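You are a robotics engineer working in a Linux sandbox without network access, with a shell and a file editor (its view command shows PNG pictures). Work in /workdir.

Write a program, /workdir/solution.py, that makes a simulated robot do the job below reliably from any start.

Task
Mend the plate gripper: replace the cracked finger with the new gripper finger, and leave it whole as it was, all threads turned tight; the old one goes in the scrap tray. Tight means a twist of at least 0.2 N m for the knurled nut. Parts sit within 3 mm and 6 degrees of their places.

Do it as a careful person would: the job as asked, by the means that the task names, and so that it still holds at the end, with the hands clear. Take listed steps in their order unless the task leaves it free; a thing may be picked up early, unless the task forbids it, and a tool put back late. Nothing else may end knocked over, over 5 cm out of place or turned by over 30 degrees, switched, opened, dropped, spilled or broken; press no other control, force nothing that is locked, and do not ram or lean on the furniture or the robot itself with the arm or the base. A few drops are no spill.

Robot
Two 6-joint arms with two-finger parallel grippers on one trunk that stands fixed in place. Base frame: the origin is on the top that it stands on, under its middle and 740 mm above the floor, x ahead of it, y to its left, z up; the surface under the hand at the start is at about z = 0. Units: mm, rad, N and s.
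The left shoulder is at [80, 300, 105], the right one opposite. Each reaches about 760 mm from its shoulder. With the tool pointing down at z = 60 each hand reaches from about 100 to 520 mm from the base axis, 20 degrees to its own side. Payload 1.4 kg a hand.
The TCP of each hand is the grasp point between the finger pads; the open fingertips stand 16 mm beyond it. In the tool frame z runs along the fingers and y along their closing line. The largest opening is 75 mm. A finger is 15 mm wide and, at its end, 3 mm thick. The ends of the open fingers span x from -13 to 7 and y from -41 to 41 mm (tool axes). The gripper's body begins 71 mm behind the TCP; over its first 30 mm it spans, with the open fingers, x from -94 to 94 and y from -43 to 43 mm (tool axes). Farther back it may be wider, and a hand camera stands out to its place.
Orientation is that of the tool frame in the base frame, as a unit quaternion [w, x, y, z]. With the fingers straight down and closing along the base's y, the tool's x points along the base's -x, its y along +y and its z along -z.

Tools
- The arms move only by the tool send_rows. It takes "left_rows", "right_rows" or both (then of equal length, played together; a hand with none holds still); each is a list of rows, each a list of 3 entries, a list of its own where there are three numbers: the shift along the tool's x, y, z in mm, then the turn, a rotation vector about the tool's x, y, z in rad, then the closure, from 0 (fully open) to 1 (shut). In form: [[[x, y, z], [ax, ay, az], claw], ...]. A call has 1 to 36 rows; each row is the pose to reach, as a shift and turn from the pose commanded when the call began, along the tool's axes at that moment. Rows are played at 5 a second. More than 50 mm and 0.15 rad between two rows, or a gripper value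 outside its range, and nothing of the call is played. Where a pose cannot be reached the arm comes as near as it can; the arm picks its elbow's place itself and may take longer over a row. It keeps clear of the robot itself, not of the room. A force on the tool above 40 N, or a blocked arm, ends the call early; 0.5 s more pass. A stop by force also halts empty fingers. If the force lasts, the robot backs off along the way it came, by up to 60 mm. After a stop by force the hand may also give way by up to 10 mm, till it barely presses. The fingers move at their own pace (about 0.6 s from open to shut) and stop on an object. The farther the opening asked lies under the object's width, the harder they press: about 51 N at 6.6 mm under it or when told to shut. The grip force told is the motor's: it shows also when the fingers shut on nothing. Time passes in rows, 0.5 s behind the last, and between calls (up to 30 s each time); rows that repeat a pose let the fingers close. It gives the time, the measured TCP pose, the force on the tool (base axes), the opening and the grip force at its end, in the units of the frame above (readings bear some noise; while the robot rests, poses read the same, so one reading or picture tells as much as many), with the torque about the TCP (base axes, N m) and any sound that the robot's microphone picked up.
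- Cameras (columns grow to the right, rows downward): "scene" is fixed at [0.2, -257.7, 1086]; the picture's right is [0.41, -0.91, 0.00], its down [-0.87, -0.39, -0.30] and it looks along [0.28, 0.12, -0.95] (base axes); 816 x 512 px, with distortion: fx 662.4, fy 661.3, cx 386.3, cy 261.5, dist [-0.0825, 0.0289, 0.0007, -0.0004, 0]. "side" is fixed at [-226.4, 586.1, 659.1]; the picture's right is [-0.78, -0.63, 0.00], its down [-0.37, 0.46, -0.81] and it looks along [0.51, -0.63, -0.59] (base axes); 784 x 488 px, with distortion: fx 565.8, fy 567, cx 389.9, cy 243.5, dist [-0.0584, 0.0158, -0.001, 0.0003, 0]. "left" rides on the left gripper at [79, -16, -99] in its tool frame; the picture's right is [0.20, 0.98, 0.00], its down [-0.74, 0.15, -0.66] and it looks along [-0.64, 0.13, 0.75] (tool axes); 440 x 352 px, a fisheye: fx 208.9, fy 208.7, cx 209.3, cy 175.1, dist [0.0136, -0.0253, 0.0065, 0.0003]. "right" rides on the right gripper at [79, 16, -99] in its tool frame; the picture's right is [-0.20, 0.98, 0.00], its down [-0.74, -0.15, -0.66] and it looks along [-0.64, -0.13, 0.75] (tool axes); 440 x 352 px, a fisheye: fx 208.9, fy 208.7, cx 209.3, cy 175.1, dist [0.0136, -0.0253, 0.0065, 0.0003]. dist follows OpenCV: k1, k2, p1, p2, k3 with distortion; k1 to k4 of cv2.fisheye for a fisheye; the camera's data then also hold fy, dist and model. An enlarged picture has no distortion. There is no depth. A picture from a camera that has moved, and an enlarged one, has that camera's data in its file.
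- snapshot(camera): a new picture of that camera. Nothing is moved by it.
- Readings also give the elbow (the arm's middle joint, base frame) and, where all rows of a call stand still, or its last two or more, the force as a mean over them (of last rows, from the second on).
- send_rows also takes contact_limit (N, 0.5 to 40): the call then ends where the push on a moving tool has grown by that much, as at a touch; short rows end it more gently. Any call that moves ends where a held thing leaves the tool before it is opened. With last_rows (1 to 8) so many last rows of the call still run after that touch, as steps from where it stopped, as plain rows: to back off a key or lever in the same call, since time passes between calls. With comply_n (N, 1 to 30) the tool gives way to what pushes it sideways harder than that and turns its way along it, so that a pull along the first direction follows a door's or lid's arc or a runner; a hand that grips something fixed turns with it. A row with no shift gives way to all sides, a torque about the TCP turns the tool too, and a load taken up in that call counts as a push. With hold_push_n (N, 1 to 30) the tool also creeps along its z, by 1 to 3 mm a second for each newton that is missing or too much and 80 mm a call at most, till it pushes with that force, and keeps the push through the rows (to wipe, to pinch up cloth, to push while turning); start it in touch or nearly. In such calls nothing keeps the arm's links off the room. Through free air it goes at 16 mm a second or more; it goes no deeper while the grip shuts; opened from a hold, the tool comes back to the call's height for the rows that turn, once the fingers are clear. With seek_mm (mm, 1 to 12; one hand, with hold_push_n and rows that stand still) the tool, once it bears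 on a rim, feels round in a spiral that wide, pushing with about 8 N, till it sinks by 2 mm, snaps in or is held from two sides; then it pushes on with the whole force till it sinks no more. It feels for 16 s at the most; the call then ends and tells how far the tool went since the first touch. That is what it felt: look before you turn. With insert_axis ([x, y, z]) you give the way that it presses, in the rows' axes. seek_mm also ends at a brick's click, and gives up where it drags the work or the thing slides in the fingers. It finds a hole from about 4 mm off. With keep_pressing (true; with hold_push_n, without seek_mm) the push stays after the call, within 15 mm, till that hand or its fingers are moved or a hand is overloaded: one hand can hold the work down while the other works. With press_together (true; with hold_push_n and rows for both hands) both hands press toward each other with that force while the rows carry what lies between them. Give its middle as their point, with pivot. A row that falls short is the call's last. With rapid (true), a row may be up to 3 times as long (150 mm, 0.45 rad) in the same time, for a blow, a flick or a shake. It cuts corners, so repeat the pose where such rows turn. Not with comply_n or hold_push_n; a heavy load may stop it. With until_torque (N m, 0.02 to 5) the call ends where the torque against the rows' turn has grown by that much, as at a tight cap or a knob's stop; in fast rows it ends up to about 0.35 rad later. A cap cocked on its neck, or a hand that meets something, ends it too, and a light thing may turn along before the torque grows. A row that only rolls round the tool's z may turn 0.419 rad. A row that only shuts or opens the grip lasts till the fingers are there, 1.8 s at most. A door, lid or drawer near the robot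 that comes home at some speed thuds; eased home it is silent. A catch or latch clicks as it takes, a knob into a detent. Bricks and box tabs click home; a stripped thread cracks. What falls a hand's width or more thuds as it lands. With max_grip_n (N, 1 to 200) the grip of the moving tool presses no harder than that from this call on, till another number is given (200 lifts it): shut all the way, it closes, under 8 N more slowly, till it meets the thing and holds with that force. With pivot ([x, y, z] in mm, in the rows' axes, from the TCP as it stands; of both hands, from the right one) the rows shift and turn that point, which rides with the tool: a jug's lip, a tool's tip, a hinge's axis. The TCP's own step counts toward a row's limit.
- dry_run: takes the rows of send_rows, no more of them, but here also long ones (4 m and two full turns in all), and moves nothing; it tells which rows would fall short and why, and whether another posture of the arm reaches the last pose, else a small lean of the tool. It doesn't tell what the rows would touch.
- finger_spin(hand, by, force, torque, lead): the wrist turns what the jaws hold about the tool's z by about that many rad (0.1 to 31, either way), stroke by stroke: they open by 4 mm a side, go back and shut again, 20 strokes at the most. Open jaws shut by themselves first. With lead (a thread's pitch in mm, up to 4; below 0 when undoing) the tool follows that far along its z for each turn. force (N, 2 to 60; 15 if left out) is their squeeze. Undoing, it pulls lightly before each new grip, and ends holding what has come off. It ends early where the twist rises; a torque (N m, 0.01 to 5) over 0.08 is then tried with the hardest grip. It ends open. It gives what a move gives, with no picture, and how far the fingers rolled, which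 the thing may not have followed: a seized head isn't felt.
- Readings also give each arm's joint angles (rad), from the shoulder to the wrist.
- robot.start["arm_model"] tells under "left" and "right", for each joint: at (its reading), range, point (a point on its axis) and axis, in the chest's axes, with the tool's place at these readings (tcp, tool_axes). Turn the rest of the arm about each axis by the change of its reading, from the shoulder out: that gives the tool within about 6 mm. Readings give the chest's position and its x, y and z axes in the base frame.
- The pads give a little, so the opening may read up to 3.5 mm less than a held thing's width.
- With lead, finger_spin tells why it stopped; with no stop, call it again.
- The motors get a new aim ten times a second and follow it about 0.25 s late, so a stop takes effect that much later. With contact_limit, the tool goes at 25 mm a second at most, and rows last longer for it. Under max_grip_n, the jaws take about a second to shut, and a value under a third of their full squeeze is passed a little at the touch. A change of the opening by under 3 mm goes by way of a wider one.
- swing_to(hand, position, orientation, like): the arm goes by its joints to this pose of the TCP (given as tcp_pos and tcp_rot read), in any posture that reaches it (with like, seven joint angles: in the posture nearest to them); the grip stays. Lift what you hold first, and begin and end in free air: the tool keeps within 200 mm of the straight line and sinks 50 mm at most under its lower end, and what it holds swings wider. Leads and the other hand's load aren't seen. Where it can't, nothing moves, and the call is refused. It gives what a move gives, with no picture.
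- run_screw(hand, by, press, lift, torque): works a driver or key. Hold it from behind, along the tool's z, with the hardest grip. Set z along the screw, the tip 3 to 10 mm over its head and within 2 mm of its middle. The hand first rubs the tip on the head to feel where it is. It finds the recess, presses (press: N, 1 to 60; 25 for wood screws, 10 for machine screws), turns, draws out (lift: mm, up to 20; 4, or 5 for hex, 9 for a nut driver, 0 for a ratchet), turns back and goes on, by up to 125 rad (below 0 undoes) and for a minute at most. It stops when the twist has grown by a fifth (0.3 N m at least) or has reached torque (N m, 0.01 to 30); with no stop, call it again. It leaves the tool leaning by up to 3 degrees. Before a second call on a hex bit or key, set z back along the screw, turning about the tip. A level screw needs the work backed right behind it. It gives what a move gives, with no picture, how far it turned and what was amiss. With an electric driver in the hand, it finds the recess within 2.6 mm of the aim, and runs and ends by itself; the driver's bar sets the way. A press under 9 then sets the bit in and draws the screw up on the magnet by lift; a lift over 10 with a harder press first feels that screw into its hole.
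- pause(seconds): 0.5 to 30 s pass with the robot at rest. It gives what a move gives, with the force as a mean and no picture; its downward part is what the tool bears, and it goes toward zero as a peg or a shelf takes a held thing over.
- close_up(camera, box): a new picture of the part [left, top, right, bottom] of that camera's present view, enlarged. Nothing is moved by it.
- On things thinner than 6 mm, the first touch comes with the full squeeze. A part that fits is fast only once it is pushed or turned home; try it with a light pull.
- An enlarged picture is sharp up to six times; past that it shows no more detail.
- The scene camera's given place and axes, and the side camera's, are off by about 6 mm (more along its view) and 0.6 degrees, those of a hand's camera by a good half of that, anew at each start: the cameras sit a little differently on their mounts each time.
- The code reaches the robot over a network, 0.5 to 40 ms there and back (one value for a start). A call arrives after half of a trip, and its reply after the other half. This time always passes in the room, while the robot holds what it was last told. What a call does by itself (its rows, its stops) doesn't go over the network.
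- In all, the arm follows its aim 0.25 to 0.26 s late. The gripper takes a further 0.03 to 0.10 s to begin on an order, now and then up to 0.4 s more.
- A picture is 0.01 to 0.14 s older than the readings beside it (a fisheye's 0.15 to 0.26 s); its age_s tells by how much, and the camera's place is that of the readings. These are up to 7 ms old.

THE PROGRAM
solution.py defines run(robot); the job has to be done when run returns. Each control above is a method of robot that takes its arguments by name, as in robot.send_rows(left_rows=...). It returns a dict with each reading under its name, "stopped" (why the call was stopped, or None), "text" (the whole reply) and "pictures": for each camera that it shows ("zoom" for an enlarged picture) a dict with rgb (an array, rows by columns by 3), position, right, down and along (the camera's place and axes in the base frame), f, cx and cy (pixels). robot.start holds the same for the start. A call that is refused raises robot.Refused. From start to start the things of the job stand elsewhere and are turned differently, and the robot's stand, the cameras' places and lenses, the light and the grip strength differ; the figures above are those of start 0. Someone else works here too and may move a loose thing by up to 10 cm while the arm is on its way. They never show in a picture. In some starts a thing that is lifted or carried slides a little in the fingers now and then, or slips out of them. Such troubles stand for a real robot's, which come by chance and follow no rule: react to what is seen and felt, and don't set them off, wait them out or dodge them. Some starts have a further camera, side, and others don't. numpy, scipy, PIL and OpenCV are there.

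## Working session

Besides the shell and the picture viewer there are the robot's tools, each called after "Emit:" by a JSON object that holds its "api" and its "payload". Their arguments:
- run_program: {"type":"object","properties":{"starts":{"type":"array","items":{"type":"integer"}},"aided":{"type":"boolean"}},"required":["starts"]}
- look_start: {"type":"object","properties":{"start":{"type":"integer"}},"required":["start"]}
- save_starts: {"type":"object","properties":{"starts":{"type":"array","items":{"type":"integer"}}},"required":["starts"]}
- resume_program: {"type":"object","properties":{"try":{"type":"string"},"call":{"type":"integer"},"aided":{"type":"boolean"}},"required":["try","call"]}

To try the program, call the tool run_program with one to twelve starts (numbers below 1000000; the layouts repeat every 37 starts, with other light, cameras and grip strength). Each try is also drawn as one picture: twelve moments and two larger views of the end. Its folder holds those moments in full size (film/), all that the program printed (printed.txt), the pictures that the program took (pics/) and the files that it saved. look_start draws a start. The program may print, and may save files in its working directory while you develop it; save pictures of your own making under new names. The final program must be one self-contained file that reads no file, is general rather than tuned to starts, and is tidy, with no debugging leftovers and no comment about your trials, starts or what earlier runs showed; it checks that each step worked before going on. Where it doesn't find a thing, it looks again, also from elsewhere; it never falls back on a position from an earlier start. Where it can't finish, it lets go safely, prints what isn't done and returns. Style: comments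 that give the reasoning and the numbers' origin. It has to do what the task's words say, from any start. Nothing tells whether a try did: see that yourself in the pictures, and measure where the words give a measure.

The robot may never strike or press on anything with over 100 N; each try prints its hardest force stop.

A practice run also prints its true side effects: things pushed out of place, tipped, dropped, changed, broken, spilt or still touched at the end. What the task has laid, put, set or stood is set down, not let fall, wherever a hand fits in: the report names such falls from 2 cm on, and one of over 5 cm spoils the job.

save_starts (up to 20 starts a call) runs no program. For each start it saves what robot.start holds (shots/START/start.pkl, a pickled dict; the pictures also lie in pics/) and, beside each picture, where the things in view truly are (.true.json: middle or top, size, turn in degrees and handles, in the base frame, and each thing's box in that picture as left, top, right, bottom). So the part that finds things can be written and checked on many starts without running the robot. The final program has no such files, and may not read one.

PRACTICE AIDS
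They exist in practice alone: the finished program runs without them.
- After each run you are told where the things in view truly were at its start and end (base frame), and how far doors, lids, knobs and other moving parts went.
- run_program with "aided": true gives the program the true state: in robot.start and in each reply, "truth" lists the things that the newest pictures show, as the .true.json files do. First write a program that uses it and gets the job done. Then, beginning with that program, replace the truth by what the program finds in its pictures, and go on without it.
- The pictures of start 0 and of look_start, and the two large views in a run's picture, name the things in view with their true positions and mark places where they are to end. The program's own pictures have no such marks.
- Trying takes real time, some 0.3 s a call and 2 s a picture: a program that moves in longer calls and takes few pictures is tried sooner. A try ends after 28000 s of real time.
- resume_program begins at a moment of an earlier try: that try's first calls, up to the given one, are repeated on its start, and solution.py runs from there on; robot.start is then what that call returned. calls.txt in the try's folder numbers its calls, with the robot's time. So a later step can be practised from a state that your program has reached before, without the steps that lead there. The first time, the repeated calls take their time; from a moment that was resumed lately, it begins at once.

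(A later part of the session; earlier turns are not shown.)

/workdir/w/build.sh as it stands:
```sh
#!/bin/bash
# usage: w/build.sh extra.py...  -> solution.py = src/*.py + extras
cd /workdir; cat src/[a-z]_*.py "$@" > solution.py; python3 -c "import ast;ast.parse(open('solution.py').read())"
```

Emit:
{"api": "run_program", "payload": {"starts": [114,151,188,124,125,126,127,128,129,130,131,132], "aided": true}}

```text
start 114: the program ran to its end; ended at 105 s after 25 calls; force stops 0; side effects: none; picture: runs/043_start114/film.png
truly, at the start (base frame, mm): gripper finger middle [379.0, 34.0, 42.0], turned -135.0 degrees; finger clamp middle [343.0, 70.0, 52.0], turned 45.0 degrees; gripper finger middle [576.0, 91.0, 23.0], turned 43.0 degrees; finger clamp middle [425.0, 152.0, 52.0], turned 45.0 degrees; knurled nut middle [335.0, 78.0, 65.0], turned 45.0 degrees; knurled nut middle [417.0, 160.0, 65.0], turned 45.0 degrees; cracked finger middle [461.0, 116.0, 42.0], turned 45.0 degrees; scrap top [218.0, 27.0, 4.0], turned 62.0 degrees; leaflet middle [453.0, 511.0, 133.0], turned 32.0 degrees; spares rest middle [575.0, 92.0, 9.0], turned 43.0 degrees; scrap tray middle [218.0, 27.0, 15.0], turned 62.0 degrees
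truly, at the end (base frame, mm): gripper finger middle [379.0, 34.0, 42.0], turned -135.0 degrees; finger clamp middle [343.0, 70.0, 52.0], turned 45.0 degrees; gripper finger middle [576.0, 91.0, 23.0], turned 43.0 degrees; finger clamp middle [425.0, 152.0, 52.0], turned 45.0 degrees; knurled nut middle [335.0, 78.0, 65.0], turned 45.0 degrees; knurled nut middle [417.0, 160.0, 65.0], turned 45.0 degrees; cracked finger middle [461.0, 116.0, 42.0], turned 45.0 degrees; scrap top [218.0, 27.0, 4.0], turned 62.0 degrees; scrap tray middle [218.0, 27.0, 15.0], turned 62.0 degrees; spares rest middle [575.0, 92.0, 9.0], turned 43.0 degrees
crac:15/-0 grip:15/0 scra:16/0 spar:15/0 leaf:13/-0

start 151: the program ran to its end; ended at 63 s after 16 calls; force stops 0; side effects: none; picture: runs/043_start151/film.png
truly, at the start (base frame, mm): gripper finger middle [379.0, 34.0, 42.0], turned -135.0 degrees; finger clamp middle [343.0, 70.0, 52.0], turned 45.0 degrees; gripper finger middle [576.0, 91.0, 23.0], turned 43.0 degrees; finger clamp middle [425.0, 152.0, 52.0], turned 45.0 degrees; knurled nut middle [335.0, 78.0, 65.0], turned 45.0 degrees; knurled nut middle [417.0, 160.0, 65.0], turned 45.0 degrees; cracked finger middle [461.0, 116.0, 42.0], turned 45.0 degrees; scrap top [218.0, 27.0, 4.0], turned 62.0 degrees; leaflet middle [453.0, 511.0, 133.0], turned 32.0 degrees; spares rest middle [575.0, 92.0, 9.0], turned 43.0 degrees; scrap tray middle [218.0, 27.0, 15.0], turned 62.0 degrees
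truly, at the end (base frame, mm): gripper finger middle [379.0, 34.0, 42.0], turned -135.0 degrees; finger clamp middle [343.0, 70.0, 52.0], turned 45.0 degrees; gripper finger middle [576.0, 91.0, 23.0], turned 43.0 degrees; finger clamp middle [425.0, 152.0, 52.0], turned 45.0 degrees; knurled nut middle [335.0, 78.0, 65.0], turned 45.0 degrees; knurled nut middle [417.0, 160.0, 65.0], turned 45.0 degrees; cracked finger middle [461.0, 116.0, 42.0], turned 45.0 degrees; scrap top [218.0, 27.0, 4.0], turned 62.0 degrees; leaflet middle [453.0, 511.0, 133.0], turned 32.0 degrees; scrap tray middle [218.0, 27.0, 15.0], turned 62.0 degrees; spares rest middle [575.0, 92.0, 9.0], turned 43.0 degrees
crac:20/1 grip:20/1 scra:24/-180 spar:20/1 leaf:20/0

start 188: the program ran to its end; ended at 43 s after 16 calls; force stops 0; side effects: none; picture: runs/043_start188/film.png
truly, at the start (base frame, mm): gripper finger middle [379.0, 34.0, 42.0], turned -135.0 degrees; finger clamp middle [343.0, 70.0, 52.0], turned 45.0 degrees; gripper finger middle [576.0, 91.0, 23.0], turned 43.0 degrees; finger clamp middle [425.0, 152.0, 52.0], turned 45.0 degrees; knurled nut middle [335.0, 78.0, 65.0], turned 45.0 degrees; knurled nut middle [417.0, 160.0, 65.0], turned 45.0 degrees; cracked finger middle [461.0, 116.0, 42.0], turned 45.0 degrees; scrap top [218.0, 27.0, 4.0], turned 62.0 degrees; leaflet middle [453.0, 511.0, 133.0], turned 32.0 degrees; spares rest middle [575.0, 92.0, 9.0], turned 43.0 degrees; scrap tray middle [218.0, 27.0, 15.0], turned 62.0 degrees
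truly, at the end (base frame, mm): gripper finger middle [379.0, 34.0, 42.0], turned -135.0 degrees; finger clamp middle [343.0, 70.0, 52.0], turned 45.0 degrees; gripper finger middle [576.0, 91.0, 23.0], turned 43.0 degrees; finger clamp middle [425.0, 152.0, 52.0], turned 45.0 degrees; knurled nut middle [335.0, 78.0, 65.0], turned 45.0 degrees; knurled nut middle [417.0, 160.0, 65.0], turned 45.0 degrees; cracked finger middle [461.0, 116.0, 42.0], turned 45.0 degrees; scrap top [218.0, 27.0, 4.0], turned 62.0 degrees; leaflet middle [453.0, 511.0, 133.0], turned 32.0 degrees; scrap tray middle [218.0, 27.0, 15.0], turned 62.0 degrees; spares rest middle [575.0, 92.0, 9.0], turned 43.0 degrees
crac:17/-0 grip:18/0 scra:17/0 spar:17/0 leaf:20/-1

start 124: the program ran to its end; ended at 56 s after 17 calls; force stops 0; side effects: none; picture: runs/043_start124/film.png
truly, at the start (base frame, mm): gripper finger middle [257.0, 108.0, 42.0], turned 90.0 degrees; finger clamp middle [307.0, 108.0, 52.0], turned -90.0 degrees; gripper finger middle [194.0, -121.0, 23.0], turned -80.0 degrees; finger clamp middle [307.0, -8.0, 52.0], turned -90.0 degrees; knurled nut middle [318.0, 108.0, 65.0], turned -90.0 degrees; knurled nut middle [318.0, -8.0, 65.0], turned -90.0 degrees; cracked finger middle [257.0, -8.0, 42.0], turned -90.0 degrees; scrap top [262.0, 239.0, 4.0], turned -74.0 degrees; leaflet middle [512.0, -318.0, 133.0], turned -93.0 degrees; scrap tray middle [262.0, 239.0, 15.0], turned -74.0 degrees; spares rest middle [195.0, -121.0, 9.0], turned -80.0 degrees
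truly, at the end (base frame, mm): gripper finger middle [257.0, 108.0, 42.0], turned 90.0 degrees; finger clamp middle [307.0, 108.0, 52.0], turned -90.0 degrees; gripper finger middle [194.0, -121.0, 23.0], turned -80.0 degrees; finger clamp middle [307.0, -8.0, 52.0], turned -90.0 degrees; knurled nut middle [318.0, 108.0, 65.0], turned -90.0 degrees; knurled nut middle [318.0, -8.0, 65.0], turned -90.0 degrees; cracked finger middle [257.0, -8.0, 42.0], turned -90.0 degrees; scrap top [262.0, 239.0, 4.0], turned -74.0 degrees; scrap tray middle [262.0, 239.0, 15.0], turned -74.0 degrees; spares rest middle [195.0, -121.0, 9.0], turned -80.0 degrees
crac:10/-0 grip:10/-1 scra:10/179 spar:10/-0 leaf:11/0

start 125: the program ran to its end; ended at 48 s after 17 calls; force stops 0; side effects: none; picture: runs/043_start125/film.png
truly, at the start (base frame, mm): gripper finger middle [257.0, 8.0, 42.0], turned 90.0 degrees; finger clamp middle [307.0, 8.0, 52.0], turned -90.0 degrees; gripper finger middle [220.0, -202.0, 23.0], turned -71.0 degrees; finger clamp middle [307.0, -108.0, 52.0], turned -90.0 degrees; knurled nut middle [318.0, 8.0, 65.0], turned -90.0 degrees; knurled nut middle [318.0, -108.0, 65.0], turned -90.0 degrees; cracked finger middle [257.0, -108.0, 42.0], turned -90.0 degrees; scrap top [216.0, 136.0, 4.0], turned -84.0 degrees; leaflet middle [516.0, -355.0, 133.0], turned -87.0 degrees; spares rest middle [221.0, -202.0, 9.0], turned -71.0 degrees; scrap tray middle [216.0, 136.0, 15.0], turned -84.0 degrees
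truly, at the end (base frame, mm): gripper finger middle [257.0, 8.0, 42.0], turned 90.0 degrees; finger clamp middle [307.0, 8.0, 52.0], turned -90.0 degrees; gripper finger middle [220.0, -202.0, 23.0], turned -71.0 degrees; finger clamp middle [307.0, -108.0, 52.0], turned -90.0 degrees; knurled nut middle [318.0, 8.0, 65.0], turned -90.0 degrees; knurled nut middle [318.0, -108.0, 65.0], turned -90.0 degrees; cracked finger middle [257.0, -108.0, 42.0], turned -90.0 degrees; scrap top [216.0, 136.0, 4.0], turned -84.0 degrees; spares rest middle [221.0, -202.0, 9.0], turned -71.0 degrees; scrap tray middle [216.0, 136.0, 15.0], turned -84.0 degrees; leaflet middle [516.0, -355.0, 133.0], turned -87.0 degrees
crac:4/0 grip:4/0 scra:4/-0 spar:2/0 leaf:4/-0

start 126: the program ran to its end; ended at 60 s after 17 calls; force stops 0; side effects: none; picture: runs/043_start126/film.png
truly, at the start (base frame, mm): gripper finger middle [257.0, 108.0, 42.0], turned 90.0 degrees; finger clamp middle [307.0, 108.0, 52.0], turned -90.0 degrees; gripper finger middle [237.0, -121.0, 23.0], turned -112.0 degrees; finger clamp middle [307.0, -8.0, 52.0], turned -90.0 degrees; knurled nut middle [318.0, 108.0, 65.0], turned -90.0 degrees; knurled nut middle [318.0, -8.0, 65.0], turned -90.0 degrees; cracked finger middle [257.0, -8.0, 42.0], turned -90.0 degrees; scrap top [370.0, 205.0, 4.0], turned -86.0 degrees; scrap tray middle [370.0, 205.0, 15.0], turned -86.0 degrees; leaflet middle [552.0, -282.0, 133.0], turned -80.0 degrees; spares rest middle [238.0, -121.0, 9.0], turned -112.0 degrees
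truly, at the end (base frame, mm): gripper finger middle [257.0, 108.0, 42.0], turned 90.0 degrees; finger clamp middle [307.0, 108.0, 52.0], turned -90.0 degrees; gripper finger middle [237.0, -121.0, 23.0], turned -112.0 degrees; finger clamp middle [307.0, -8.0, 52.0], turned -90.0 degrees; knurled nut middle [318.0, 108.0, 65.0], turned -90.0 degrees; knurled nut middle [318.0, -8.0, 65.0], turned -90.0 degrees; cracked finger middle [257.0, -8.0, 42.0], turned -90.0 degrees; scrap top [370.0, 205.0, 4.0], turned -86.0 degrees; scrap tray middle [370.0, 205.0, 15.0], turned -86.0 degrees; spares rest middle [238.0, -121.0, 9.0], turned -112.0 degrees
crac:12/0 grip:13/-0 scra:13/0 spar:12/0 leaf:13/1

start 127: the program ran to its end; ended at 64 s after 17 calls; force stops 0; side effects: none; picture: runs/043_start127/film.png
truly, at the start (base frame, mm): gripper finger middle [207.0, 58.0, 42.0], turned 90.0 degrees; finger clamp middle [257.0, 58.0, 52.0], turned -90.0 degrees; gripper finger middle [270.0, -160.0, 23.0], turned -65.0 degrees; finger clamp middle [257.0, -58.0, 52.0], turned -90.0 degrees; knurled nut middle [268.0, 58.0, 65.0], turned -90.0 degrees; knurled nut middle [268.0, -58.0, 65.0], turned -90.0 degrees; cracked finger middle [207.0, -58.0, 42.0], turned -90.0 degrees; scrap top [260.0, 194.0, 4.0], turned -89.0 degrees; leaflet middle [515.0, -337.0, 133.0], turned -98.0 degrees; scrap tray middle [260.0, 194.0, 15.0], turned -89.0 degrees; spares rest middle [271.0, -160.0, 9.0], turned -65.0 degrees
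truly, at the end (base frame, mm): gripper finger middle [207.0, 58.0, 42.0], turned 90.0 degrees; finger clamp middle [257.0, 58.0, 52.0], turned -90.0 degrees; gripper finger middle [270.0, -160.0, 23.0], turned -65.0 degrees; finger clamp middle [257.0, -58.0, 52.0], turned -90.0 degrees; knurled nut middle [268.0, 58.0, 65.0], turned -90.0 degrees; knurled nut middle [268.0, -58.0, 65.0], turned -90.0 degrees; cracked finger middle [207.0, -58.0, 42.0], turned -90.0 degrees; scrap top [260.0, 194.0, 4.0], turned -89.0 degrees; scrap tray middle [260.0, 194.0, 15.0], turned -89.0 degrees; spares rest middle [271.0, -160.0, 9.0], turned -65.0 degrees
crac:15/1 grip:15/0 scra:15/0 spar:14/0 leaf:12/0

start 128: the program ran to its end; ended at 64 s after 17 calls; force stops 0; side effects: none; picture: runs/043_start128/film.png
truly, at the start (base frame, mm): gripper finger middle [257.0, 8.0, 42.0], turned 90.0 degrees; finger clamp middle [307.0, 8.0, 52.0], turned -90.0 degrees; gripper finger middle [244.0, -233.0, 23.0], turned -71.0 degrees; finger clamp middle [307.0, -108.0, 52.0], turned -90.0 degrees; knurled nut middle [318.0, 8.0, 65.0], turned -90.0 degrees; knurled nut middle [318.0, -108.0, 65.0], turned -90.0 degrees; cracked finger middle [257.0, -108.0, 42.0], turned -90.0 degrees; scrap top [230.0, 171.0, 4.0], turned -125.0 degrees; leaflet middle [581.0, -366.0, 133.0], turned -86.0 degrees; spares rest middle [245.0, -232.0, 9.0], turned -71.0 degrees; scrap tray middle [230.0, 171.0, 15.0], turned -125.0 degrees
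truly, at the end (base frame, mm): gripper finger middle [257.0, 8.0, 42.0], turned 90.0 degrees; finger clamp middle [307.0, 8.0, 52.0], turned -90.0 degrees; gripper finger middle [244.0, -233.0, 23.0], turned -71.0 degrees; finger clamp middle [307.0, -108.0, 52.0], turned -90.0 degrees; knurled nut middle [318.0, 8.0, 65.0], turned -90.0 degrees; knurled nut middle [318.0, -108.0, 65.0], turned -90.0 degrees; cracked finger middle [257.0, -108.0, 42.0], turned -90.0 degrees; scrap top [230.0, 171.0, 4.0], turned -125.0 degrees; spares rest middle [245.0, -232.0, 9.0], turned -71.0 degrees; scrap tray middle [230.0, 171.0, 15.0], turned -125.0 degrees
crac:8/0 grip:9/-0 scra:9/-0 spar:9/-0 leaf:9/-0

start 129: the program ran to its end; ended at 62 s after 17 calls; force stops 0; side effects: none; picture: runs/043_start129/film.png
truly, at the start (base frame, mm): gripper finger middle [257.0, 8.0, 42.0], turned 90.0 degrees; finger clamp middle [307.0, 8.0, 52.0], turned -90.0 degrees; gripper finger middle [165.0, -178.0, 23.0], turned -112.0 degrees; finger clamp middle [307.0, -108.0, 52.0], turned -90.0 degrees; knurled nut middle [318.0, 8.0, 65.0], turned -90.0 degrees; knurled nut middle [318.0, -108.0, 65.0], turned -90.0 degrees; cracked finger middle [257.0, -108.0, 42.0], turned -90.0 degrees; scrap top [217.0, 164.0, 4.0], turned -115.0 degrees; leaflet middle [586.0, -241.0, 133.0], turned -98.0 degrees; scrap tray middle [217.0, 164.0, 15.0], turned -115.0 degrees; spares rest middle [166.0, -179.0, 9.0], turned -112.0 degrees
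truly, at the end (base frame, mm): gripper finger middle [257.0, 8.0, 42.0], turned 90.0 degrees; finger clamp middle [307.0, 8.0, 52.0], turned -90.0 degrees; gripper finger middle [165.0, -178.0, 23.0], turned -112.0 degrees; finger clamp middle [307.0, -108.0, 52.0], turned -90.0 degrees; knurled nut middle [318.0, 8.0, 65.0], turned -90.0 degrees; knurled nut middle [318.0, -108.0, 65.0], turned -90.0 degrees; cracked finger middle [257.0, -108.0, 42.0], turned -90.0 degrees; scrap top [217.0, 164.0, 4.0], turned -115.0 degrees; spares rest middle [166.0, -179.0, 9.0], turned -112.0 degrees; scrap tray middle [217.0, 164.0, 15.0], turned -115.0 degrees
crac:3/-0 grip:4/-0 scra:5/-0 spar:4/-0 leaf:3/-0

start 130: the program ran to its end; ended at 54 s after 17 calls; force stops 0; side effects: none; picture: runs/043_start130/film.png
truly, at the start (base frame, mm): gripper finger middle [257.0, 58.0, 42.0], turned 90.0 degrees; finger clamp middle [307.0, 58.0, 52.0], turned -90.0 degrees; gripper finger middle [227.0, -132.0, 23.0], turned -88.0 degrees; finger clamp middle [307.0, -58.0, 52.0], turned -90.0 degrees; knurled nut middle [318.0, 58.0, 65.0], turned -90.0 degrees; knurled nut middle [318.0, -58.0, 65.0], turned -90.0 degrees; cracked finger middle [257.0, -58.0, 42.0], turned -90.0 degrees; scrap top [294.0, 228.0, 4.0], turned -100.0 degrees; scrap tray middle [294.0, 228.0, 15.0], turned -100.0 degrees; leaflet middle [569.0, -259.0, 133.0], turned -96.0 degrees; spares rest middle [228.0, -132.0, 9.0], turned -88.0 degrees
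truly, at the end (base frame, mm): gripper finger middle [257.0, 58.0, 42.0], turned 90.0 degrees; finger clamp middle [307.0, 58.0, 52.0], turned -90.0 degrees; gripper finger middle [227.0, -132.0, 23.0], turned -88.0 degrees; finger clamp middle [307.0, -58.0, 52.0], turned -90.0 degrees; knurled nut middle [318.0, 58.0, 65.0], turned -90.0 degrees; knurled nut middle [318.0, -58.0, 65.0], turned -90.0 degrees; cracked finger middle [257.0, -58.0, 42.0], turned -90.0 degrees; scrap top [294.0, 228.0, 4.0], turned -100.0 degrees; scrap tray middle [294.0, 228.0, 15.0], turned -100.0 degrees; spares rest middle [228.0, -132.0, 9.0], turned -88.0 degrees
crac:10/-0 grip:10/0 scra:13/180 spar:10/0 leaf:11/-0

start 131: the program ran to its end; ended at 62 s after 17 calls; force stops 0; side effects: none; picture: runs/043_start131/film.png
truly, at the start (base frame, mm): gripper finger middle [257.0, 8.0, 42.0], turned 90.0 degrees; finger clamp middle [307.0, 8.0, 52.0], turned -90.0 degrees; gripper finger middle [278.0, -190.0, 23.0], turned -76.0 degrees; finger clamp middle [307.0, -108.0, 52.0], turned -90.0 degrees; knurled nut middle [318.0, 8.0, 65.0], turned -90.0 degrees; knurled nut middle [318.0, -108.0, 65.0], turned -90.0 degrees; cracked finger middle [257.0, -108.0, 42.0], turned -90.0 degrees; scrap top [392.0, 179.0, 4.0], turned -92.0 degrees; scrap tray middle [392.0, 179.0, 15.0], turned -92.0 degrees; leaflet middle [560.0, -354.0, 133.0], turned -83.0 degrees; spares rest middle [279.0, -190.0, 9.0], turned -76.0 degrees
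truly, at the end (base frame, mm): gripper finger middle [257.0, 8.0, 42.0], turned 90.0 degrees; finger clamp middle [307.0, 8.0, 52.0], turned -90.0 degrees; gripper finger middle [278.0, -190.0, 23.0], turned -76.0 degrees; finger clamp middle [307.0, -108.0, 52.0], turned -90.0 degrees; knurled nut middle [318.0, 8.0, 65.0], turned -90.0 degrees; knurled nut middle [318.0, -108.0, 65.0], turned -90.0 degrees; cracked finger middle [257.0, -108.0, 42.0], turned -90.0 degrees; scrap top [392.0, 179.0, 4.0], turned -92.0 degrees; spares rest middle [279.0, -190.0, 9.0], turned -76.0 degrees
crac:10/0 grip:10/-0 scra:8/180 spar:11/0 leaf:9/0

start 132: the program ran to its end; ended at 65 s after 17 calls; force stops 0; side effects: none; picture: runs/043_start132/film.png
truly, at the start (base frame, mm): gripper finger middle [157.0, -42.0, 42.0], turned 90.0 degrees; finger clamp middle [207.0, -42.0, 52.0], turned -90.0 degrees; gripper finger middle [312.0, -261.0, 23.0], turned -103.0 degrees; finger clamp middle [207.0, -158.0, 52.0], turned -90.0 degrees; knurled nut middle [218.0, -42.0, 65.0], turned -90.0 degrees; knurled nut middle [218.0, -158.0, 65.0], turned -90.0 degrees; cracked finger middle [157.0, -158.0, 42.0], turned -90.0 degrees; scrap top [191.0, 141.0, 4.0], turned -60.0 degrees; leaflet middle [529.0, -362.0, 133.0], turned -92.0 degrees; spares rest middle [314.0, -261.0, 9.0], turned -103.0 degrees; scrap tray middle [191.0, 141.0, 15.0], turned -60.0 degrees
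truly, at the end (base frame, mm): gripper finger middle [157.0, -42.0, 42.0], turned 90.0 degrees; finger clamp middle [207.0, -42.0, 52.0], turned -90.0 degrees; gripper finger middle [312.0, -261.0, 23.0], turned -103.0 degrees; finger clamp middle [207.0, -158.0, 52.0], turned -90.0 degrees; knurled nut middle [218.0, -42.0, 65.0], turned -90.0 degrees; knurled nut middle [218.0, -158.0, 65.0], turned -90.0 degrees; cracked finger middle [157.0, -158.0, 42.0], turned -90.0 degrees; scrap top [191.0, 141.0, 4.0], turned -60.0 degrees; spares rest middle [314.0, -261.0, 9.0], turned -103.0 degrees; scrap tray middle [191.0, 141.0, 15.0], turned -60.0 degrees
crac:14/0 grip:14/-0 scra:13/1 spar:14/-0 leaf:15/0
```

```bash
cd /workdir && w/build.sh w/devhook.py w/trace.py
```

```text
(no output)
```

Emit:
{"api": "run_program", "payload": {"starts": [151,133,134,136,137,138,139,140,141,142,143,144], "aided": true}}

```text
start 151: the program ran to its end; ended at 1039 s after 707 calls; force stops 0; side effects: none; picture: runs/044_start151/film.png
truly, at the start (base frame, mm): gripper finger middle [379.0, 34.0, 42.0], turned -135.0 degrees; finger clamp middle [343.0, 70.0, 52.0], turned 45.0 degrees; gripper finger middle [576.0, 91.0, 23.0], turned 43.0 degrees; finger clamp middle [425.0, 152.0, 52.0], turned 45.0 degrees; knurled nut middle [335.0, 78.0, 65.0], turned 45.0 degrees; knurled nut middle [417.0, 160.0, 65.0], turned 45.0 degrees; cracked finger middle [461.0, 116.0, 42.0], turned 45.0 degrees; scrap top [218.0, 27.0, 4.0], turned 62.0 degrees; leaflet middle [453.0, 511.0, 133.0], turned 32.0 degrees; spares rest middle [575.0, 92.0, 9.0], turned 43.0 degrees; scrap tray middle [218.0, 27.0, 15.0], turned 62.0 degrees
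truly, at the end (base frame, mm): gripper finger middle [379.0, 34.0, 42.0], turned -135.0 degrees; finger clamp middle [343.0, 70.0, 52.0], turned 45.0 degrees; gripper finger middle [461.0, 116.0, 42.0], turned 45.0 degrees; finger clamp middle [425.0, 152.0, 52.0], turned 45.0 degrees; knurled nut middle [335.0, 78.0, 65.0], turned 24.0 degrees; knurled nut middle [417.0, 160.0, 65.0], turned 28.0 degrees; cracked finger middle [213.0, 23.0, 10.0], turned 62.0 degrees; scrap top [214.0, 20.0, 4.0], turned 63.0 degrees; leaflet middle [453.0, 511.0, 133.0], turned 32.0 degrees; scrap tray middle [214.0, 20.0, 15.0], turned 63.0 degrees; spares rest middle [575.0, 92.0, 9.0], turned 43.0 degrees
The plate gripper is mended.

start 133: the program ran to its end; ended at 715 s after 423 calls; force stops 0; side effects: none; picture: runs/044_start133/film.png
truly, at the start (base frame, mm): gripper finger middle [207.0, 8.0, 42.0], turned 90.0 degrees; finger clamp middle [257.0, 8.0, 52.0], turned -90.0 degrees; gripper finger middle [275.0, -216.0, 23.0], turned -90.0 degrees; finger clamp middle [257.0, -108.0, 52.0], turned -90.0 degrees; knurled nut middle [268.0, 8.0, 65.0], turned -90.0 degrees; knurled nut middle [268.0, -108.0, 65.0], turned -90.0 degrees; cracked finger middle [207.0, -108.0, 42.0], turned -90.0 degrees; scrap top [242.0, 148.0, 4.0], turned -76.0 degrees; leaflet middle [528.0, -241.0, 133.0], turned -102.0 degrees; spares rest middle [276.0, -216.0, 9.0], turned -90.0 degrees; scrap tray middle [242.0, 148.0, 15.0], turned -76.0 degrees
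truly, at the end (base frame, mm): gripper finger middle [207.0, 8.0, 42.0], turned 90.0 degrees; finger clamp middle [257.0, 8.0, 52.0], turned -90.0 degrees; gripper finger middle [206.0, -108.0, 42.0], turned -89.0 degrees; finger clamp middle [257.0, -108.0, 52.0], turned -88.0 degrees; knurled nut middle [268.0, 8.0, 65.0], turned -111.0 degrees; knurled nut middle [268.0, -108.0, 65.0], turned 32.0 degrees; cracked finger middle [249.0, 141.0, 10.0], turned -75.0 degrees; scrap top [244.0, 142.0, 4.0], turned -76.0 degrees; spares rest middle [276.0, -216.0, 9.0], turned -90.0 degrees; scrap tray middle [244.0, 142.0, 15.0], turned -76.0 degrees
The plate gripper is mended.

start 134: the program ran to its end; ended at 748 s after 457 calls; force stops 0; side effects: none; picture: runs/044_start134/film.png
truly, at the start (base frame, mm): gripper finger middle [207.0, 58.0, 42.0], turned 90.0 degrees; finger clamp middle [257.0, 58.0, 52.0], turned -90.0 degrees; gripper finger middle [211.0, -188.0, 23.0], turned -119.0 degrees; finger clamp middle [257.0, -58.0, 52.0], turned -90.0 degrees; knurled nut middle [268.0, 58.0, 65.0], turned -90.0 degrees; knurled nut middle [268.0, -58.0, 65.0], turned -90.0 degrees; cracked finger middle [207.0, -58.0, 42.0], turned -90.0 degrees; scrap top [336.0, 231.0, 4.0], turned -57.0 degrees; scrap tray middle [336.0, 231.0, 15.0], turned -57.0 degrees; leaflet middle [543.0, -344.0, 133.0], turned -98.0 degrees; spares rest middle [212.0, -189.0, 9.0], turned -119.0 degrees
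truly, at the end (base frame, mm): gripper finger middle [207.0, 58.0, 42.0], turned 90.0 degrees; finger clamp middle [257.0, 58.0, 52.0], turned -90.0 degrees; gripper finger middle [206.0, -58.0, 42.0], turned -90.0 degrees; finger clamp middle [257.0, -58.0, 52.0], turned -91.0 degrees; knurled nut middle [268.0, 58.0, 65.0], turned -111.0 degrees; knurled nut middle [268.0, -58.0, 65.0], turned 81.0 degrees; cracked finger middle [338.0, 231.0, 10.0], turned -56.0 degrees; scrap top [340.0, 225.0, 4.0], turned -57.0 degrees; spares rest middle [212.0, -189.0, 9.0], turned -119.0 degrees; scrap tray middle [340.0, 225.0, 15.0], turned -57.0 degrees
The plate gripper is mended.

start 136: the program ran to its end; ended at 683 s after 410 calls; force stops 0; side effects: none; picture: runs/044_start136/film.png
truly, at the start (base frame, mm): gripper finger middle [257.0, 8.0, 42.0], turned 90.0 degrees; finger clamp middle [307.0, 8.0, 52.0], turned -90.0 degrees; gripper finger middle [253.0, -221.0, 23.0], turned -118.0 degrees; finger clamp middle [307.0, -108.0, 52.0], turned -90.0 degrees; knurled nut middle [318.0, 8.0, 65.0], turned -90.0 degrees; knurled nut middle [318.0, -108.0, 65.0], turned -90.0 degrees; cracked finger middle [257.0, -108.0, 42.0], turned -90.0 degrees; scrap top [205.0, 109.0, 4.0], turned -89.0 degrees; leaflet middle [576.0, -373.0, 133.0], turned -103.0 degrees; spares rest middle [255.0, -222.0, 9.0], turned -118.0 degrees; scrap tray middle [205.0, 109.0, 15.0], turned -89.0 degrees
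truly, at the end (base frame, mm): gripper finger middle [257.0, 8.0, 42.0], turned 90.0 degrees; finger clamp middle [307.0, 8.0, 52.0], turned -90.0 degrees; gripper finger middle [257.0, -107.0, 42.0], turned -90.0 degrees; finger clamp middle [307.0, -108.0, 52.0], turned -91.0 degrees; knurled nut middle [318.0, 8.0, 65.0], turned -111.0 degrees; knurled nut middle [318.0, -108.0, 65.0], turned 66.0 degrees; cracked finger middle [204.0, 103.0, 10.0], turned -89.0 degrees; scrap top [205.0, 103.0, 4.0], turned -89.0 degrees; spares rest middle [255.0, -222.0, 9.0], turned -118.0 degrees; scrap tray middle [205.0, 103.0, 15.0], turned -89.0 degrees
The plate gripper is mended.

start 137: the program ran to its end; ended at 763 s after 434 calls; force stops 0; side effects: none; picture: runs/044_start137/film.png
truly, at the start (base frame, mm): gripper finger middle [257.0, 8.0, 42.0], turned 90.0 degrees; finger clamp middle [307.0, 8.0, 52.0], turned -90.0 degrees; gripper finger middle [278.0, -243.0, 23.0], turned -73.0 degrees; finger clamp middle [307.0, -108.0, 52.0], turned -90.0 degrees; knurled nut middle [318.0, 8.0, 65.0], turned -90.0 degrees; knurled nut middle [318.0, -108.0, 65.0], turned -90.0 degrees; cracked finger middle [257.0, -108.0, 42.0], turned -90.0 degrees; scrap top [286.0, 169.0, 4.0], turned -96.0 degrees; leaflet middle [541.0, -309.0, 133.0], turned -105.0 degrees; spares rest middle [280.0, -242.0, 9.0], turned -73.0 degrees; scrap tray middle [286.0, 169.0, 15.0], turned -96.0 degrees
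truly, at the end (base frame, mm): gripper finger middle [257.0, 8.0, 42.0], turned 90.0 degrees; finger clamp middle [307.0, 8.0, 52.0], turned -90.0 degrees; gripper finger middle [256.0, -107.0, 42.0], turned -90.0 degrees; finger clamp middle [307.0, -108.0, 52.0], turned -91.0 degrees; knurled nut middle [318.0, 8.0, 65.0], turned -111.0 degrees; knurled nut middle [318.0, -108.0, 65.0], turned 72.0 degrees; cracked finger middle [282.0, 169.0, 10.0], turned -96.0 degrees; scrap top [285.0, 161.0, 4.0], turned -96.0 degrees; spares rest middle [280.0, -242.0, 9.0], turned -73.0 degrees; scrap tray middle [285.0, 161.0, 15.0], turned -96.0 degrees
The plate gripper is mended.

start 138: the program ran to its end; ended at 982 s after 623 calls; force stops 0; side effects: none; picture: runs/044_start138/film.png
truly, at the start (base frame, mm): gripper finger middle [257.0, 108.0, 42.0], turned 90.0 degrees; finger clamp middle [307.0, 108.0, 52.0], turned -90.0 degrees; gripper finger middle [358.0, -111.0, 23.0], turned -129.0 degrees; finger clamp middle [307.0, -8.0, 52.0], turned -90.0 degrees; knurled nut middle [318.0, 108.0, 65.0], turned -90.0 degrees; knurled nut middle [318.0, -8.0, 65.0], turned -90.0 degrees; cracked finger middle [257.0, -8.0, 42.0], turned -90.0 degrees; scrap top [402.0, 222.0, 4.0], turned -106.0 degrees; scrap tray middle [402.0, 222.0, 15.0], turned -106.0 degrees; leaflet middle [613.0, -271.0, 133.0], turned -95.0 degrees; spares rest middle [359.0, -112.0, 9.0], turned -129.0 degrees
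truly, at the end (base frame, mm): gripper finger middle [257.0, 108.0, 42.0], turned 90.0 degrees; finger clamp middle [307.0, 108.0, 52.0], turned -90.0 degrees; gripper finger middle [256.0, -9.0, 42.0], turned -89.0 degrees; finger clamp middle [307.0, -8.0, 52.0], turned -90.0 degrees; knurled nut middle [318.0, 108.0, 65.0], turned -112.0 degrees; knurled nut middle [318.0, -8.0, 65.0], turned -159.0 degrees; cracked finger middle [395.0, 219.0, 10.0], turned -103.0 degrees; scrap top [398.0, 216.0, 4.0], turned -104.0 degrees; scrap tray middle [398.0, 216.0, 15.0], turned -104.0 degrees
The plate gripper is mended.

start 139: the program ran to its end; ended at 816 s after 480 calls; force stops 0; side effects: none; picture: runs/044_start139/film.png
truly, at the start (base frame, mm): gripper finger middle [157.0, 158.0, 42.0], turned 90.0 degrees; finger clamp middle [207.0, 158.0, 52.0], turned -90.0 degrees; gripper finger middle [167.0, -82.0, 23.0], turned -120.0 degrees; finger clamp middle [207.0, 42.0, 52.0], turned -90.0 degrees; knurled nut middle [218.0, 158.0, 65.0], turned -90.0 degrees; knurled nut middle [218.0, 42.0, 65.0], turned -90.0 degrees; cracked finger middle [157.0, 42.0, 42.0], turned -90.0 degrees; scrap top [262.0, 303.0, 4.0], turned -94.0 degrees; scrap tray middle [262.0, 303.0, 15.0], turned -94.0 degrees; leaflet middle [453.0, -179.0, 133.0], turned -100.0 degrees; spares rest middle [169.0, -83.0, 9.0], turned -120.0 degrees
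truly, at the end (base frame, mm): gripper finger middle [157.0, 158.0, 42.0], turned 90.0 degrees; finger clamp middle [207.0, 158.0, 52.0], turned -90.0 degrees; gripper finger middle [157.0, 42.0, 42.0], turned -90.0 degrees; finger clamp middle [207.0, 42.0, 52.0], turned -90.0 degrees; knurled nut middle [218.0, 158.0, 65.0], turned -113.0 degrees; knurled nut middle [218.0, 42.0, 65.0], turned -4.0 degrees; cracked finger middle [258.0, 300.0, 10.0], turned -79.0 degrees; scrap top [263.0, 295.0, 4.0], turned -94.0 degrees; scrap tray middle [263.0, 295.0, 15.0], turned -94.0 degrees
The plate gripper is mended.

start 140: the program ran to its end; ended at 734 s after 448 calls; force stops 0; side effects: none; picture: runs/044_start140/film.png
truly, at the start (base frame, mm): gripper finger middle [257.0, 8.0, 42.0], turned 90.0 degrees; finger clamp middle [307.0, 8.0, 52.0], turned -90.0 degrees; gripper finger middle [223.0, -211.0, 23.0], turned -114.0 degrees; finger clamp middle [307.0, -108.0, 52.0], turned -90.0 degrees; knurled nut middle [318.0, 8.0, 65.0], turned -90.0 degrees; knurled nut middle [318.0, -108.0, 65.0], turned -90.0 degrees; cracked finger middle [257.0, -108.0, 42.0], turned -90.0 degrees; scrap top [285.0, 187.0, 4.0], turned -95.0 degrees; leaflet middle [553.0, -371.0, 133.0], turned -97.0 degrees; scrap tray middle [285.0, 187.0, 15.0], turned -95.0 degrees; spares rest middle [225.0, -212.0, 9.0], turned -114.0 degrees
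truly, at the end (base frame, mm): gripper finger middle [257.0, 8.0, 42.0], turned 90.0 degrees; finger clamp middle [307.0, 8.0, 52.0], turned -90.0 degrees; gripper finger middle [256.0, -107.0, 42.0], turned -91.0 degrees; finger clamp middle [307.0, -108.0, 52.0], turned -91.0 degrees; knurled nut middle [318.0, 8.0, 65.0], turned -110.0 degrees; knurled nut middle [318.0, -108.0, 65.0], turned 80.0 degrees; cracked finger middle [282.0, 184.0, 10.0], turned -95.0 degrees; scrap top [285.0, 179.0, 4.0], turned -95.0 degrees; spares rest middle [225.0, -212.0, 9.0], turned -114.0 degrees; scrap tray middle [285.0, 179.0, 15.0], turned -95.0 degrees
The plate gripper is mended.

start 141: the program ran to its end; ended at 742 s after 441 calls; force stops 0; side effects: none; picture: runs/044_start141/film.png
truly, at the start (base frame, mm): gripper finger middle [257.0, 58.0, 42.0], turned 90.0 degrees; finger clamp middle [307.0, 58.0, 52.0], turned -90.0 degrees; gripper finger middle [203.0, -166.0, 23.0], turned -80.0 degrees; finger clamp middle [307.0, -58.0, 52.0], turned -90.0 degrees; knurled nut middle [318.0, 58.0, 65.0], turned -90.0 degrees; knurled nut middle [318.0, -58.0, 65.0], turned -90.0 degrees; cracked finger middle [257.0, -58.0, 42.0], turned -90.0 degrees; scrap top [422.0, 186.0, 4.0], turned -71.0 degrees; leaflet middle [512.0, -319.0, 133.0], turned -95.0 degrees; scrap tray middle [422.0, 186.0, 15.0], turned -71.0 degrees; spares rest middle [205.0, -165.0, 9.0], turned -80.0 degrees
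truly, at the end (base frame, mm): gripper finger middle [257.0, 58.0, 42.0], turned 90.0 degrees; finger clamp middle [307.0, 58.0, 52.0], turned -90.0 degrees; gripper finger middle [256.0, -59.0, 42.0], turned -89.0 degrees; finger clamp middle [307.0, -58.0, 52.0], turned -90.0 degrees; knurled nut middle [318.0, 58.0, 65.0], turned -111.0 degrees; knurled nut middle [318.0, -58.0, 65.0], turned -140.0 degrees; cracked finger middle [417.0, 192.0, 10.0], turned -72.0 degrees; scrap top [419.0, 193.0, 4.0], turned -71.0 degrees; spares rest middle [205.0, -165.0, 9.0], turned -80.0 degrees
The plate gripper is mended.

start 142: the program ran to its end; ended at 775 s after 479 calls; force stops 0; side effects: none; picture: runs/044_start142/film.png
truly, at the start (base frame, mm): gripper finger middle [257.0, 108.0, 42.0], turned 90.0 degrees; finger clamp middle [307.0, 108.0, 52.0], turned -90.0 degrees; gripper finger middle [235.0, -153.0, 23.0], turned -57.0 degrees; finger clamp middle [307.0, -8.0, 52.0], turned -90.0 degrees; knurled nut middle [318.0, 108.0, 65.0], turned -90.0 degrees; knurled nut middle [318.0, -8.0, 65.0], turned -90.0 degrees; cracked finger middle [257.0, -8.0, 42.0], turned -90.0 degrees; scrap top [302.0, 242.0, 4.0], turned -52.0 degrees; scrap tray middle [302.0, 242.0, 15.0], turned -52.0 degrees; leaflet middle [582.0, -287.0, 133.0], turned -86.0 degrees; spares rest middle [236.0, -152.0, 9.0], turned -57.0 degrees
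truly, at the end (base frame, mm): gripper finger middle [257.0, 108.0, 42.0], turned 90.0 degrees; finger clamp middle [307.0, 108.0, 52.0], turned -90.0 degrees; gripper finger middle [256.0, -8.0, 42.0], turned -90.0 degrees; finger clamp middle [307.0, -8.0, 52.0], turned -90.0 degrees; knurled nut middle [318.0, 108.0, 65.0], turned -111.0 degrees; knurled nut middle [318.0, -8.0, 65.0], turned -98.0 degrees; cracked finger middle [301.0, 242.0, 10.0], turned -52.0 degrees; scrap top [306.0, 240.0, 4.0], turned -55.0 degrees; scrap tray middle [306.0, 240.0, 15.0], turned -55.0 degrees; spares rest middle [236.0, -152.0, 9.0], turned -57.0 degrees
The plate gripper is mended.

start 143: the program ran to its end; ended at 753 s after 448 calls; force stops 0; side effects: none; picture: runs/044_start143/film.png
truly, at the start (base frame, mm): gripper finger middle [257.0, 58.0, 42.0], turned 90.0 degrees; finger clamp middle [307.0, 58.0, 52.0], turned -90.0 degrees; gripper finger middle [268.0, -183.0, 23.0], turned -54.0 degrees; finger clamp middle [307.0, -58.0, 52.0], turned -90.0 degrees; knurled nut middle [318.0, 58.0, 65.0], turned -90.0 degrees; knurled nut middle [318.0, -58.0, 65.0], turned -90.0 degrees; cracked finger middle [257.0, -58.0, 42.0], turned -90.0 degrees; scrap top [243.0, 206.0, 4.0], turned -108.0 degrees; scrap tray middle [243.0, 206.0, 15.0], turned -108.0 degrees; spares rest middle [270.0, -182.0, 9.0], turned -54.0 degrees; leaflet middle [610.0, -180.0, 133.0], turned -97.0 degrees
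truly, at the end (base frame, mm): gripper finger middle [257.0, 58.0, 42.0], turned 90.0 degrees; finger clamp middle [307.0, 58.0, 52.0], turned -90.0 degrees; gripper finger middle [256.0, -59.0, 42.0], turned -88.0 degrees; finger clamp middle [307.0, -58.0, 52.0], turned -92.0 degrees; knurled nut middle [318.0, 58.0, 65.0], turned -111.0 degrees; knurled nut middle [318.0, -58.0, 65.0], turned -137.0 degrees; cracked finger middle [239.0, 204.0, 10.0], turned -107.0 degrees; scrap top [240.0, 199.0, 4.0], turned -108.0 degrees; scrap tray middle [240.0, 199.0, 15.0], turned -108.0 degrees; spares rest middle [270.0, -182.0, 9.0], turned -54.0 degrees
The plate gripper is mended.

start 144: the program ran to its end; ended at 760 s after 455 calls; force stops 0; side effects: none; picture: runs/044_start144/film.png
truly, at the start (base frame, mm): gripper finger middle [257.0, 58.0, 42.0], turned 90.0 degrees; finger clamp middle [307.0, 58.0, 52.0], turned -90.0 degrees; gripper finger middle [287.0, -182.0, 23.0], turned -105.0 degrees; finger clamp middle [307.0, -58.0, 52.0], turned -90.0 degrees; knurled nut middle [318.0, 58.0, 65.0], turned -90.0 degrees; knurled nut middle [318.0, -58.0, 65.0], turned -90.0 degrees; cracked finger middle [257.0, -58.0, 42.0], turned -90.0 degrees; scrap top [267.0, 235.0, 4.0], turned -71.0 degrees; leaflet middle [560.0, -338.0, 133.0], turned -71.0 degrees; scrap tray middle [267.0, 235.0, 15.0], turned -71.0 degrees; spares rest middle [288.0, -182.0, 9.0], turned -105.0 degrees
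truly, at the end (base frame, mm): gripper finger middle [257.0, 58.0, 42.0], turned 90.0 degrees; finger clamp middle [307.0, 58.0, 52.0], turned -90.0 degrees; gripper finger middle [256.0, -58.0, 42.0], turned -90.0 degrees; finger clamp middle [307.0, -58.0, 52.0], turned -91.0 degrees; knurled nut middle [318.0, 58.0, 65.0], turned -111.0 degrees; knurled nut middle [318.0, -58.0, 65.0], turned 82.0 degrees; cracked finger middle [265.0, 234.0, 10.0], turned -71.0 degrees; scrap top [268.0, 227.0, 4.0], turned -71.0 degrees; scrap tray middle [268.0, 227.0, 15.0], turned -71.0 degrees; spares rest middle [288.0, -182.0, 9.0], turned -105.0 degrees
The plate gripper is mended.
```

```bash
cd /workdir; python3 w/sm.py 044 | sed -E 's/( T-?0\.[01][0-9] h[0-9.]+)+/ T../' | grep -vE "^(survey|undo_nut|review|set_aside \w+ t=[0-9.]+ [rl]$)" | cut -c1-330
```

```text
===== 044_start133
set_aside nut t=213.9 r {017 meanut 0.49}
scrap  t=261.2 r
put_on new finger t=299.4 r lo[0.0 -0.3 25.6] lo[-0.1 -0.2 0.1] se[-0.1 0.1 0.0]
put_on clamp t=339.8 r lo[-0.8 -0.3 15.3] lo[0.1 0.4 0.7] se[0.1 0.1 0.8]
put_on nut t=389.9 r lo[-0.1 0.5 5.9] se[-0.1 -0.0 6.8]
do_up_nut  t=442.2 T.. T0.39 h0.1 T0.73 h0.0 se[-0.2 0.1 0.1]
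check_other_nut  t=677.0 T0.25 h0.0
stand_down  t=714.6 | The plate gripper is mended. | t 714.6 | calls 423 cpu 84
===== 044_start134
set_aside nut t=207.5 r {017 loc 0.44} {018 loc 0.44} {020 loc 0.48} {021 loc 0.48}
scrap  t=253.0 l
put_on new finger t=308.1 r lo[0.2 -0.5 24.5] lo[0.2 0.3 -0.1] se[0.2 0.2 -0.1]
put_on clamp t=357.4 r {061 meaclamp 0.04} {062 meaclamp 0.05} | !! Lost ['clamp'] in pick expect t 365.5
put_on clamp t=378.1 r lo[-0.6 -0.6 12.1] lo[-0.5 0.2 1.2] se[-0.2 0.1 0.9]
put_on nut t=433.5 r lo[-0.2 0.8 5.9] se[-0.1 -0.0 7.2]
do_up_nut  t=483.2 T.. T0.39 h0.1 T0.46 h0.1 se[0.1 0.2 0.1]
check_other_nut  t=711.2 T0.29 h0.0
stand_down  t=747.4 | The plate gripper is mended. | t 747.4 | calls 457 cpu 88
===== 044_start136
set_aside nut t=209.0 r {017 loc 0.52} {018 loc 0.52} {020 loc 0.53} {021 loc 0.53} {022 meanut 0.55}
scrap  t=257.3 r
put_on new finger t=291.3 r lo[0.1 -0.4 24.2] lo[0.4 0.3 0.2] se[0.3 0.5 0.1]
put_on clamp t=330.8 r lo[0.2 0.1 16.2] lo[0.1 0.2 0.9] se[0.1 -0.1 1.0]
put_on nut t=376.3 r {078 meanut 0.48} {080 meanut 0.56} lo[0.3 0.3 6.5] se[0.3 -0.0 6.7]
do_up_nut  t=415.9 {086 meanut 0.56} T.. T0.40 h0.1 T0.44 h0.1 {091 meanut 0.48} se[0.1 -0.0 0.5]
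check_other_nut  t=646.6 T0.32 h0.0
stand_down  t=682.2 | The plate gripper is mended. | t 682.2 | calls 410 cpu 80
===== 044_start137
set_aside nut t=257.3 r {019 meanut 0.56}
scrap  t=303.3 l {036 meascrap 0.53}
put_on new finger t=355.3 r lo[0.8 0.7 27.5] lo[0.2 0.1 0.2] se[0.1 0.3 -0.3]
put_on clamp t=405.4 r lo[1.1 -0.4 16.5] lo[-0.3 0.2 0.9] se[-0.1 0.0 0.8]
put_on nut t=454.4 r lo[-0.4 0.3 6.3] se[-0.4 0.2 6.8]
do_up_nut  t=500.7 T.. T0.45 h0.1 T0.44 h0.1 se[0.1 -0.0 0.8]
check_other_nut  t=725.5 T0.29 h0.0
stand_down  t=762.1 | The plate gripper is mended. | t 762.1 | calls 434 cpu 123
===== 044_start138
scrap  t=329.0 l
put_on new finger t=380.1 r |  [220] 409.1, ['heard: thud', 'row 12 (right hand): left the tool | !! Lost ['new finger'] in insert send t 409.8
put_on new finger t=417.8
tip_over new finger t=417.8 r
put_on new finger t=474.6 r lo[0.6 0.2 22.9] lo[-0.3 1.0 0.9] se[-0.1 0.4 0.1]
put_on clamp t=553.6 r lo[-0.8 -0.7 12.1] lo[-0.5 -0.2 2.4] se!FALSE[-0.3 -0.4 2.2]
put_on clamp t=614.6 r lo[-0.0 0.1 14.0] lo[-0.4 -0.0 1.4] se[-0.1 -0.2 1.2]
put_on nut t=683.2 r lo[0.1 0.1 6.7] se[0.2 0.2 5.7]
do_up_nut  t=715.8 T.. T0.41 h0.1 T0.44 h0.0 se[-0.2 -0.2 -0.4]
check_other_nut  t=940.2 T0.30 h0.0
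stand_down  t=981.5 | The plate gripper is mended. | t 981.5 | calls 623 cpu 129
===== 044_start139
set_aside nut t=241.5 r {017 loc 0.50} {018 loc 0.50} {020 loc 0.54} {021 loc 0.54}
scrap  t=312.4 l
put_on new finger t=348.7 l lo[0.4 0.3 23.8] lo[0.2 0.3 0.4] se[0.3 0.1 0.6]
put_on clamp t=402.6 l lo[-0.2 0.3 14.0] lo[-1.5 0.9 2.0] se[-0.6 0.6 0.8]
put_on nut t=447.6 l {076 meanut 0.02} {077 meanut 0.01} | !! Lost ['nut'] in pick expect t 456.3
put_on nut t=466.1 l lo[2.2 -1.4 8.6] se[0.3 -0.0 6.7]
do_up_nut  t=531.6 T.. T0.42 h0.1 T0.48 h0.1 se[0.1 0.0 -0.1]
check_other_nut  t=771.4 T..
stand_down  t=815.7 | The plate gripper is mended. | t 815.7 | calls 480 cpu 116
===== 044_start140
set_aside nut t=206.9 r {017 loc 0.41} {018 loc 0.41} {020 loc 0.54} {021 loc 0.54}
scrap  t=256.1 l
put_on new finger t=303.0 r lo[-0.1 0.3 25.7] lo[0.2 0.1 1.2] se[0.2 0.3 -0.0]
put_on clamp t=366.5 r lo[0.2 -0.4 13.4] lo[-0.2 -0.3 0.9] se[-0.2 -0.1 1.2]
put_on nut t=422.1 r {089 meanut 0.57} lo[-0.2 1.3 6.6] {093 meanut 0.57} se[0.1 0.1 7.2]
do_up_nut  t=466.7 T.. T0.43 h0.1 T0.44 h0.1 {102 meanut 0.53} se[-0.1 -0.1 0.6]
check_other_nut  t=696.3 T0.30 h0.0
stand_down  t=733.4 | The plate gripper is mended. | t 733.4 | calls 448 cpu 81
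===== 044_start141
set_aside nut t=225.0 r {017 loc 0.45} {018 loc 0.45} {020 loc 0.47} {021 loc 0.47}
scrap  t=271.0 l
put_on new finger t=323.3 r lo[-0.3 0.4 24.4] lo[-0.2 -0.1 0.4] se[-0.2 -0.0 0.1]
put_on clamp t=378.9 r lo[0.1 1.0 16.8] lo[-0.6 0.7 1.3] se[-0.0 0.4 0.7]
put_on nut t=419.2 r lo[-0.6 -0.2 7.2] se[-0.2 0.0 6.8]
do_up_nut  t=472.8 T.. T0.46 h0.1 T0.50 h0.1 se[0.1 0.2 0.0]
check_other_nut  t=697.5 T0.31 h0.0
stand_down  t=741.0 | The plate gripper is mended. | t 741.0 | calls 441 cpu 90
===== 044_start142
scrap  t=296.9 l
put_on new finger t=348.6 r lo[0.6 0.1 27.6] lo[0.3 -0.5 0.1] se[0.2 -0.2 0.2]
put_on clamp t=396.4 r lo[0.9 -0.2 18.2] lo[-0.5 -0.3 1.1] se[-0.3 -0.3 1.2]
put_on nut t=451.3 r lo[0.2 0.0 5.7] se[0.1 0.1 5.3]
do_up_nut  t=504.4 T.. T0.41 h0.1 T0.44 h0.0 se[0.1 0.1 -0.2]
check_other_nut  t=730.0 T0.27 h0.0
stand_down  t=774.2 | The plate gripper is mended. | t 774.2 | calls 479 cpu 87
===== 044_start143
set_aside nut t=238.9 r {017 loc 0.51} {018 loc 0.51}
scrap  t=291.4 l
put_on new finger t=341.3 r lo[0.6 0.1 24.4] lo[0.1 0.3 1.4] se[0.1 0.2 0.2]
put_on clamp t=395.6 r lo[0.5 0.5 14.3] lo[-1.1 0.5 1.8] se[-0.2 0.3 1.1]
put_on nut t=440.2 r {096 meanut 0.57} lo[0.1 -0.1 7.4] se[0.0 0.1 7.0]
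do_up_nut  t=484.5 T.. T0.44 h0.2 T0.47 h0.2 se[0.1 0.1 0.7]
check_other_nut  t=709.2 T0.34 h0.0
stand_down  t=752.4 | The plate gripper is mended. | t 752.4 | calls 448 cpu 110
===== 044_start144
scrap  t=288.9 l
put_on new finger t=337.6 r lo[0.1 0.3 25.4] lo[0.1 -0.2 0.4] se[0.3 0.1 0.1]
put_on clamp t=388.7 r {057 meaclamp 0.04} {058 meaclamp 0.06} | !! Lost ['clamp'] in pick expect t 396.2
put_on clamp t=405.6 r {070 loc 0.54} {071 loc 0.54} lo[0.8 0.7 12.4] lo[-0.5 -0.2 1.4] se[-0.1 -0.3 1.0]
put_on nut t=457.9 r lo[0.1 0.0 6.2] se[0.1 0.1 5.9]
do_up_nut  t=493.9 T.. T0.43 h0.1 T0.47 h0.1 se[0.1 0.2 0.1]
check_other_nut  t=714.9 T0.29 h0.0
stand_down  t=759.1 | The plate gripper is mended. | t 759.1 | calls 455 cpu 97
===== 044_start151
scrap  t=285.1 l {034 meascrap 0.57} {037 loc 0.50} {038 loc 0.50}
put_on new finger t=323.7 l {058 meanew f 0.53} lo[-0.2 -0.5 20.0] {059 loc 0.53} {060 loc 0.53} lo[-0.4 0.2 -0.7] se[-0.3 -0.3 -0.1]
put_on clamp t=384.5 l {067 meaclamp 0.06} {068 meaclamp 0.06} | !! Lost ['clamp'] in pick expect t 391.8
put_on clamp t=412.6 l
put_on clamp t=470.2 l lo[0.4 -0.1 11.9] {127 meaclamp 0.56} lo!FALSE[-0.9 -0.4 10.7]
put_on clamp t=558.0 l lo[0.5 0.3 11.8] lo!FALSE[-0.8 -0.4 10.7]
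put_on clamp t=650.8 l lo[0.6 0.4 11.9] lo[1.2 -0.1 2.0] se[0.2 -0.5 0.4]
put_on nut t=702.5 l {195 meanut 0.40} lo[-1.2 0.1 6.8] se[-0.1 -0.0 4.8]
do_up_nut  t=756.4 T.. T0.85 h0.0 T0.56 h0.0 se[0.1 -0.0 0.8]
check_other_nut  t=1009.4 T0.30 h0.0
stand_down  t=1038.5 | The plate gripper is mended. | t 1038.5 | calls 707 cpu 157
```

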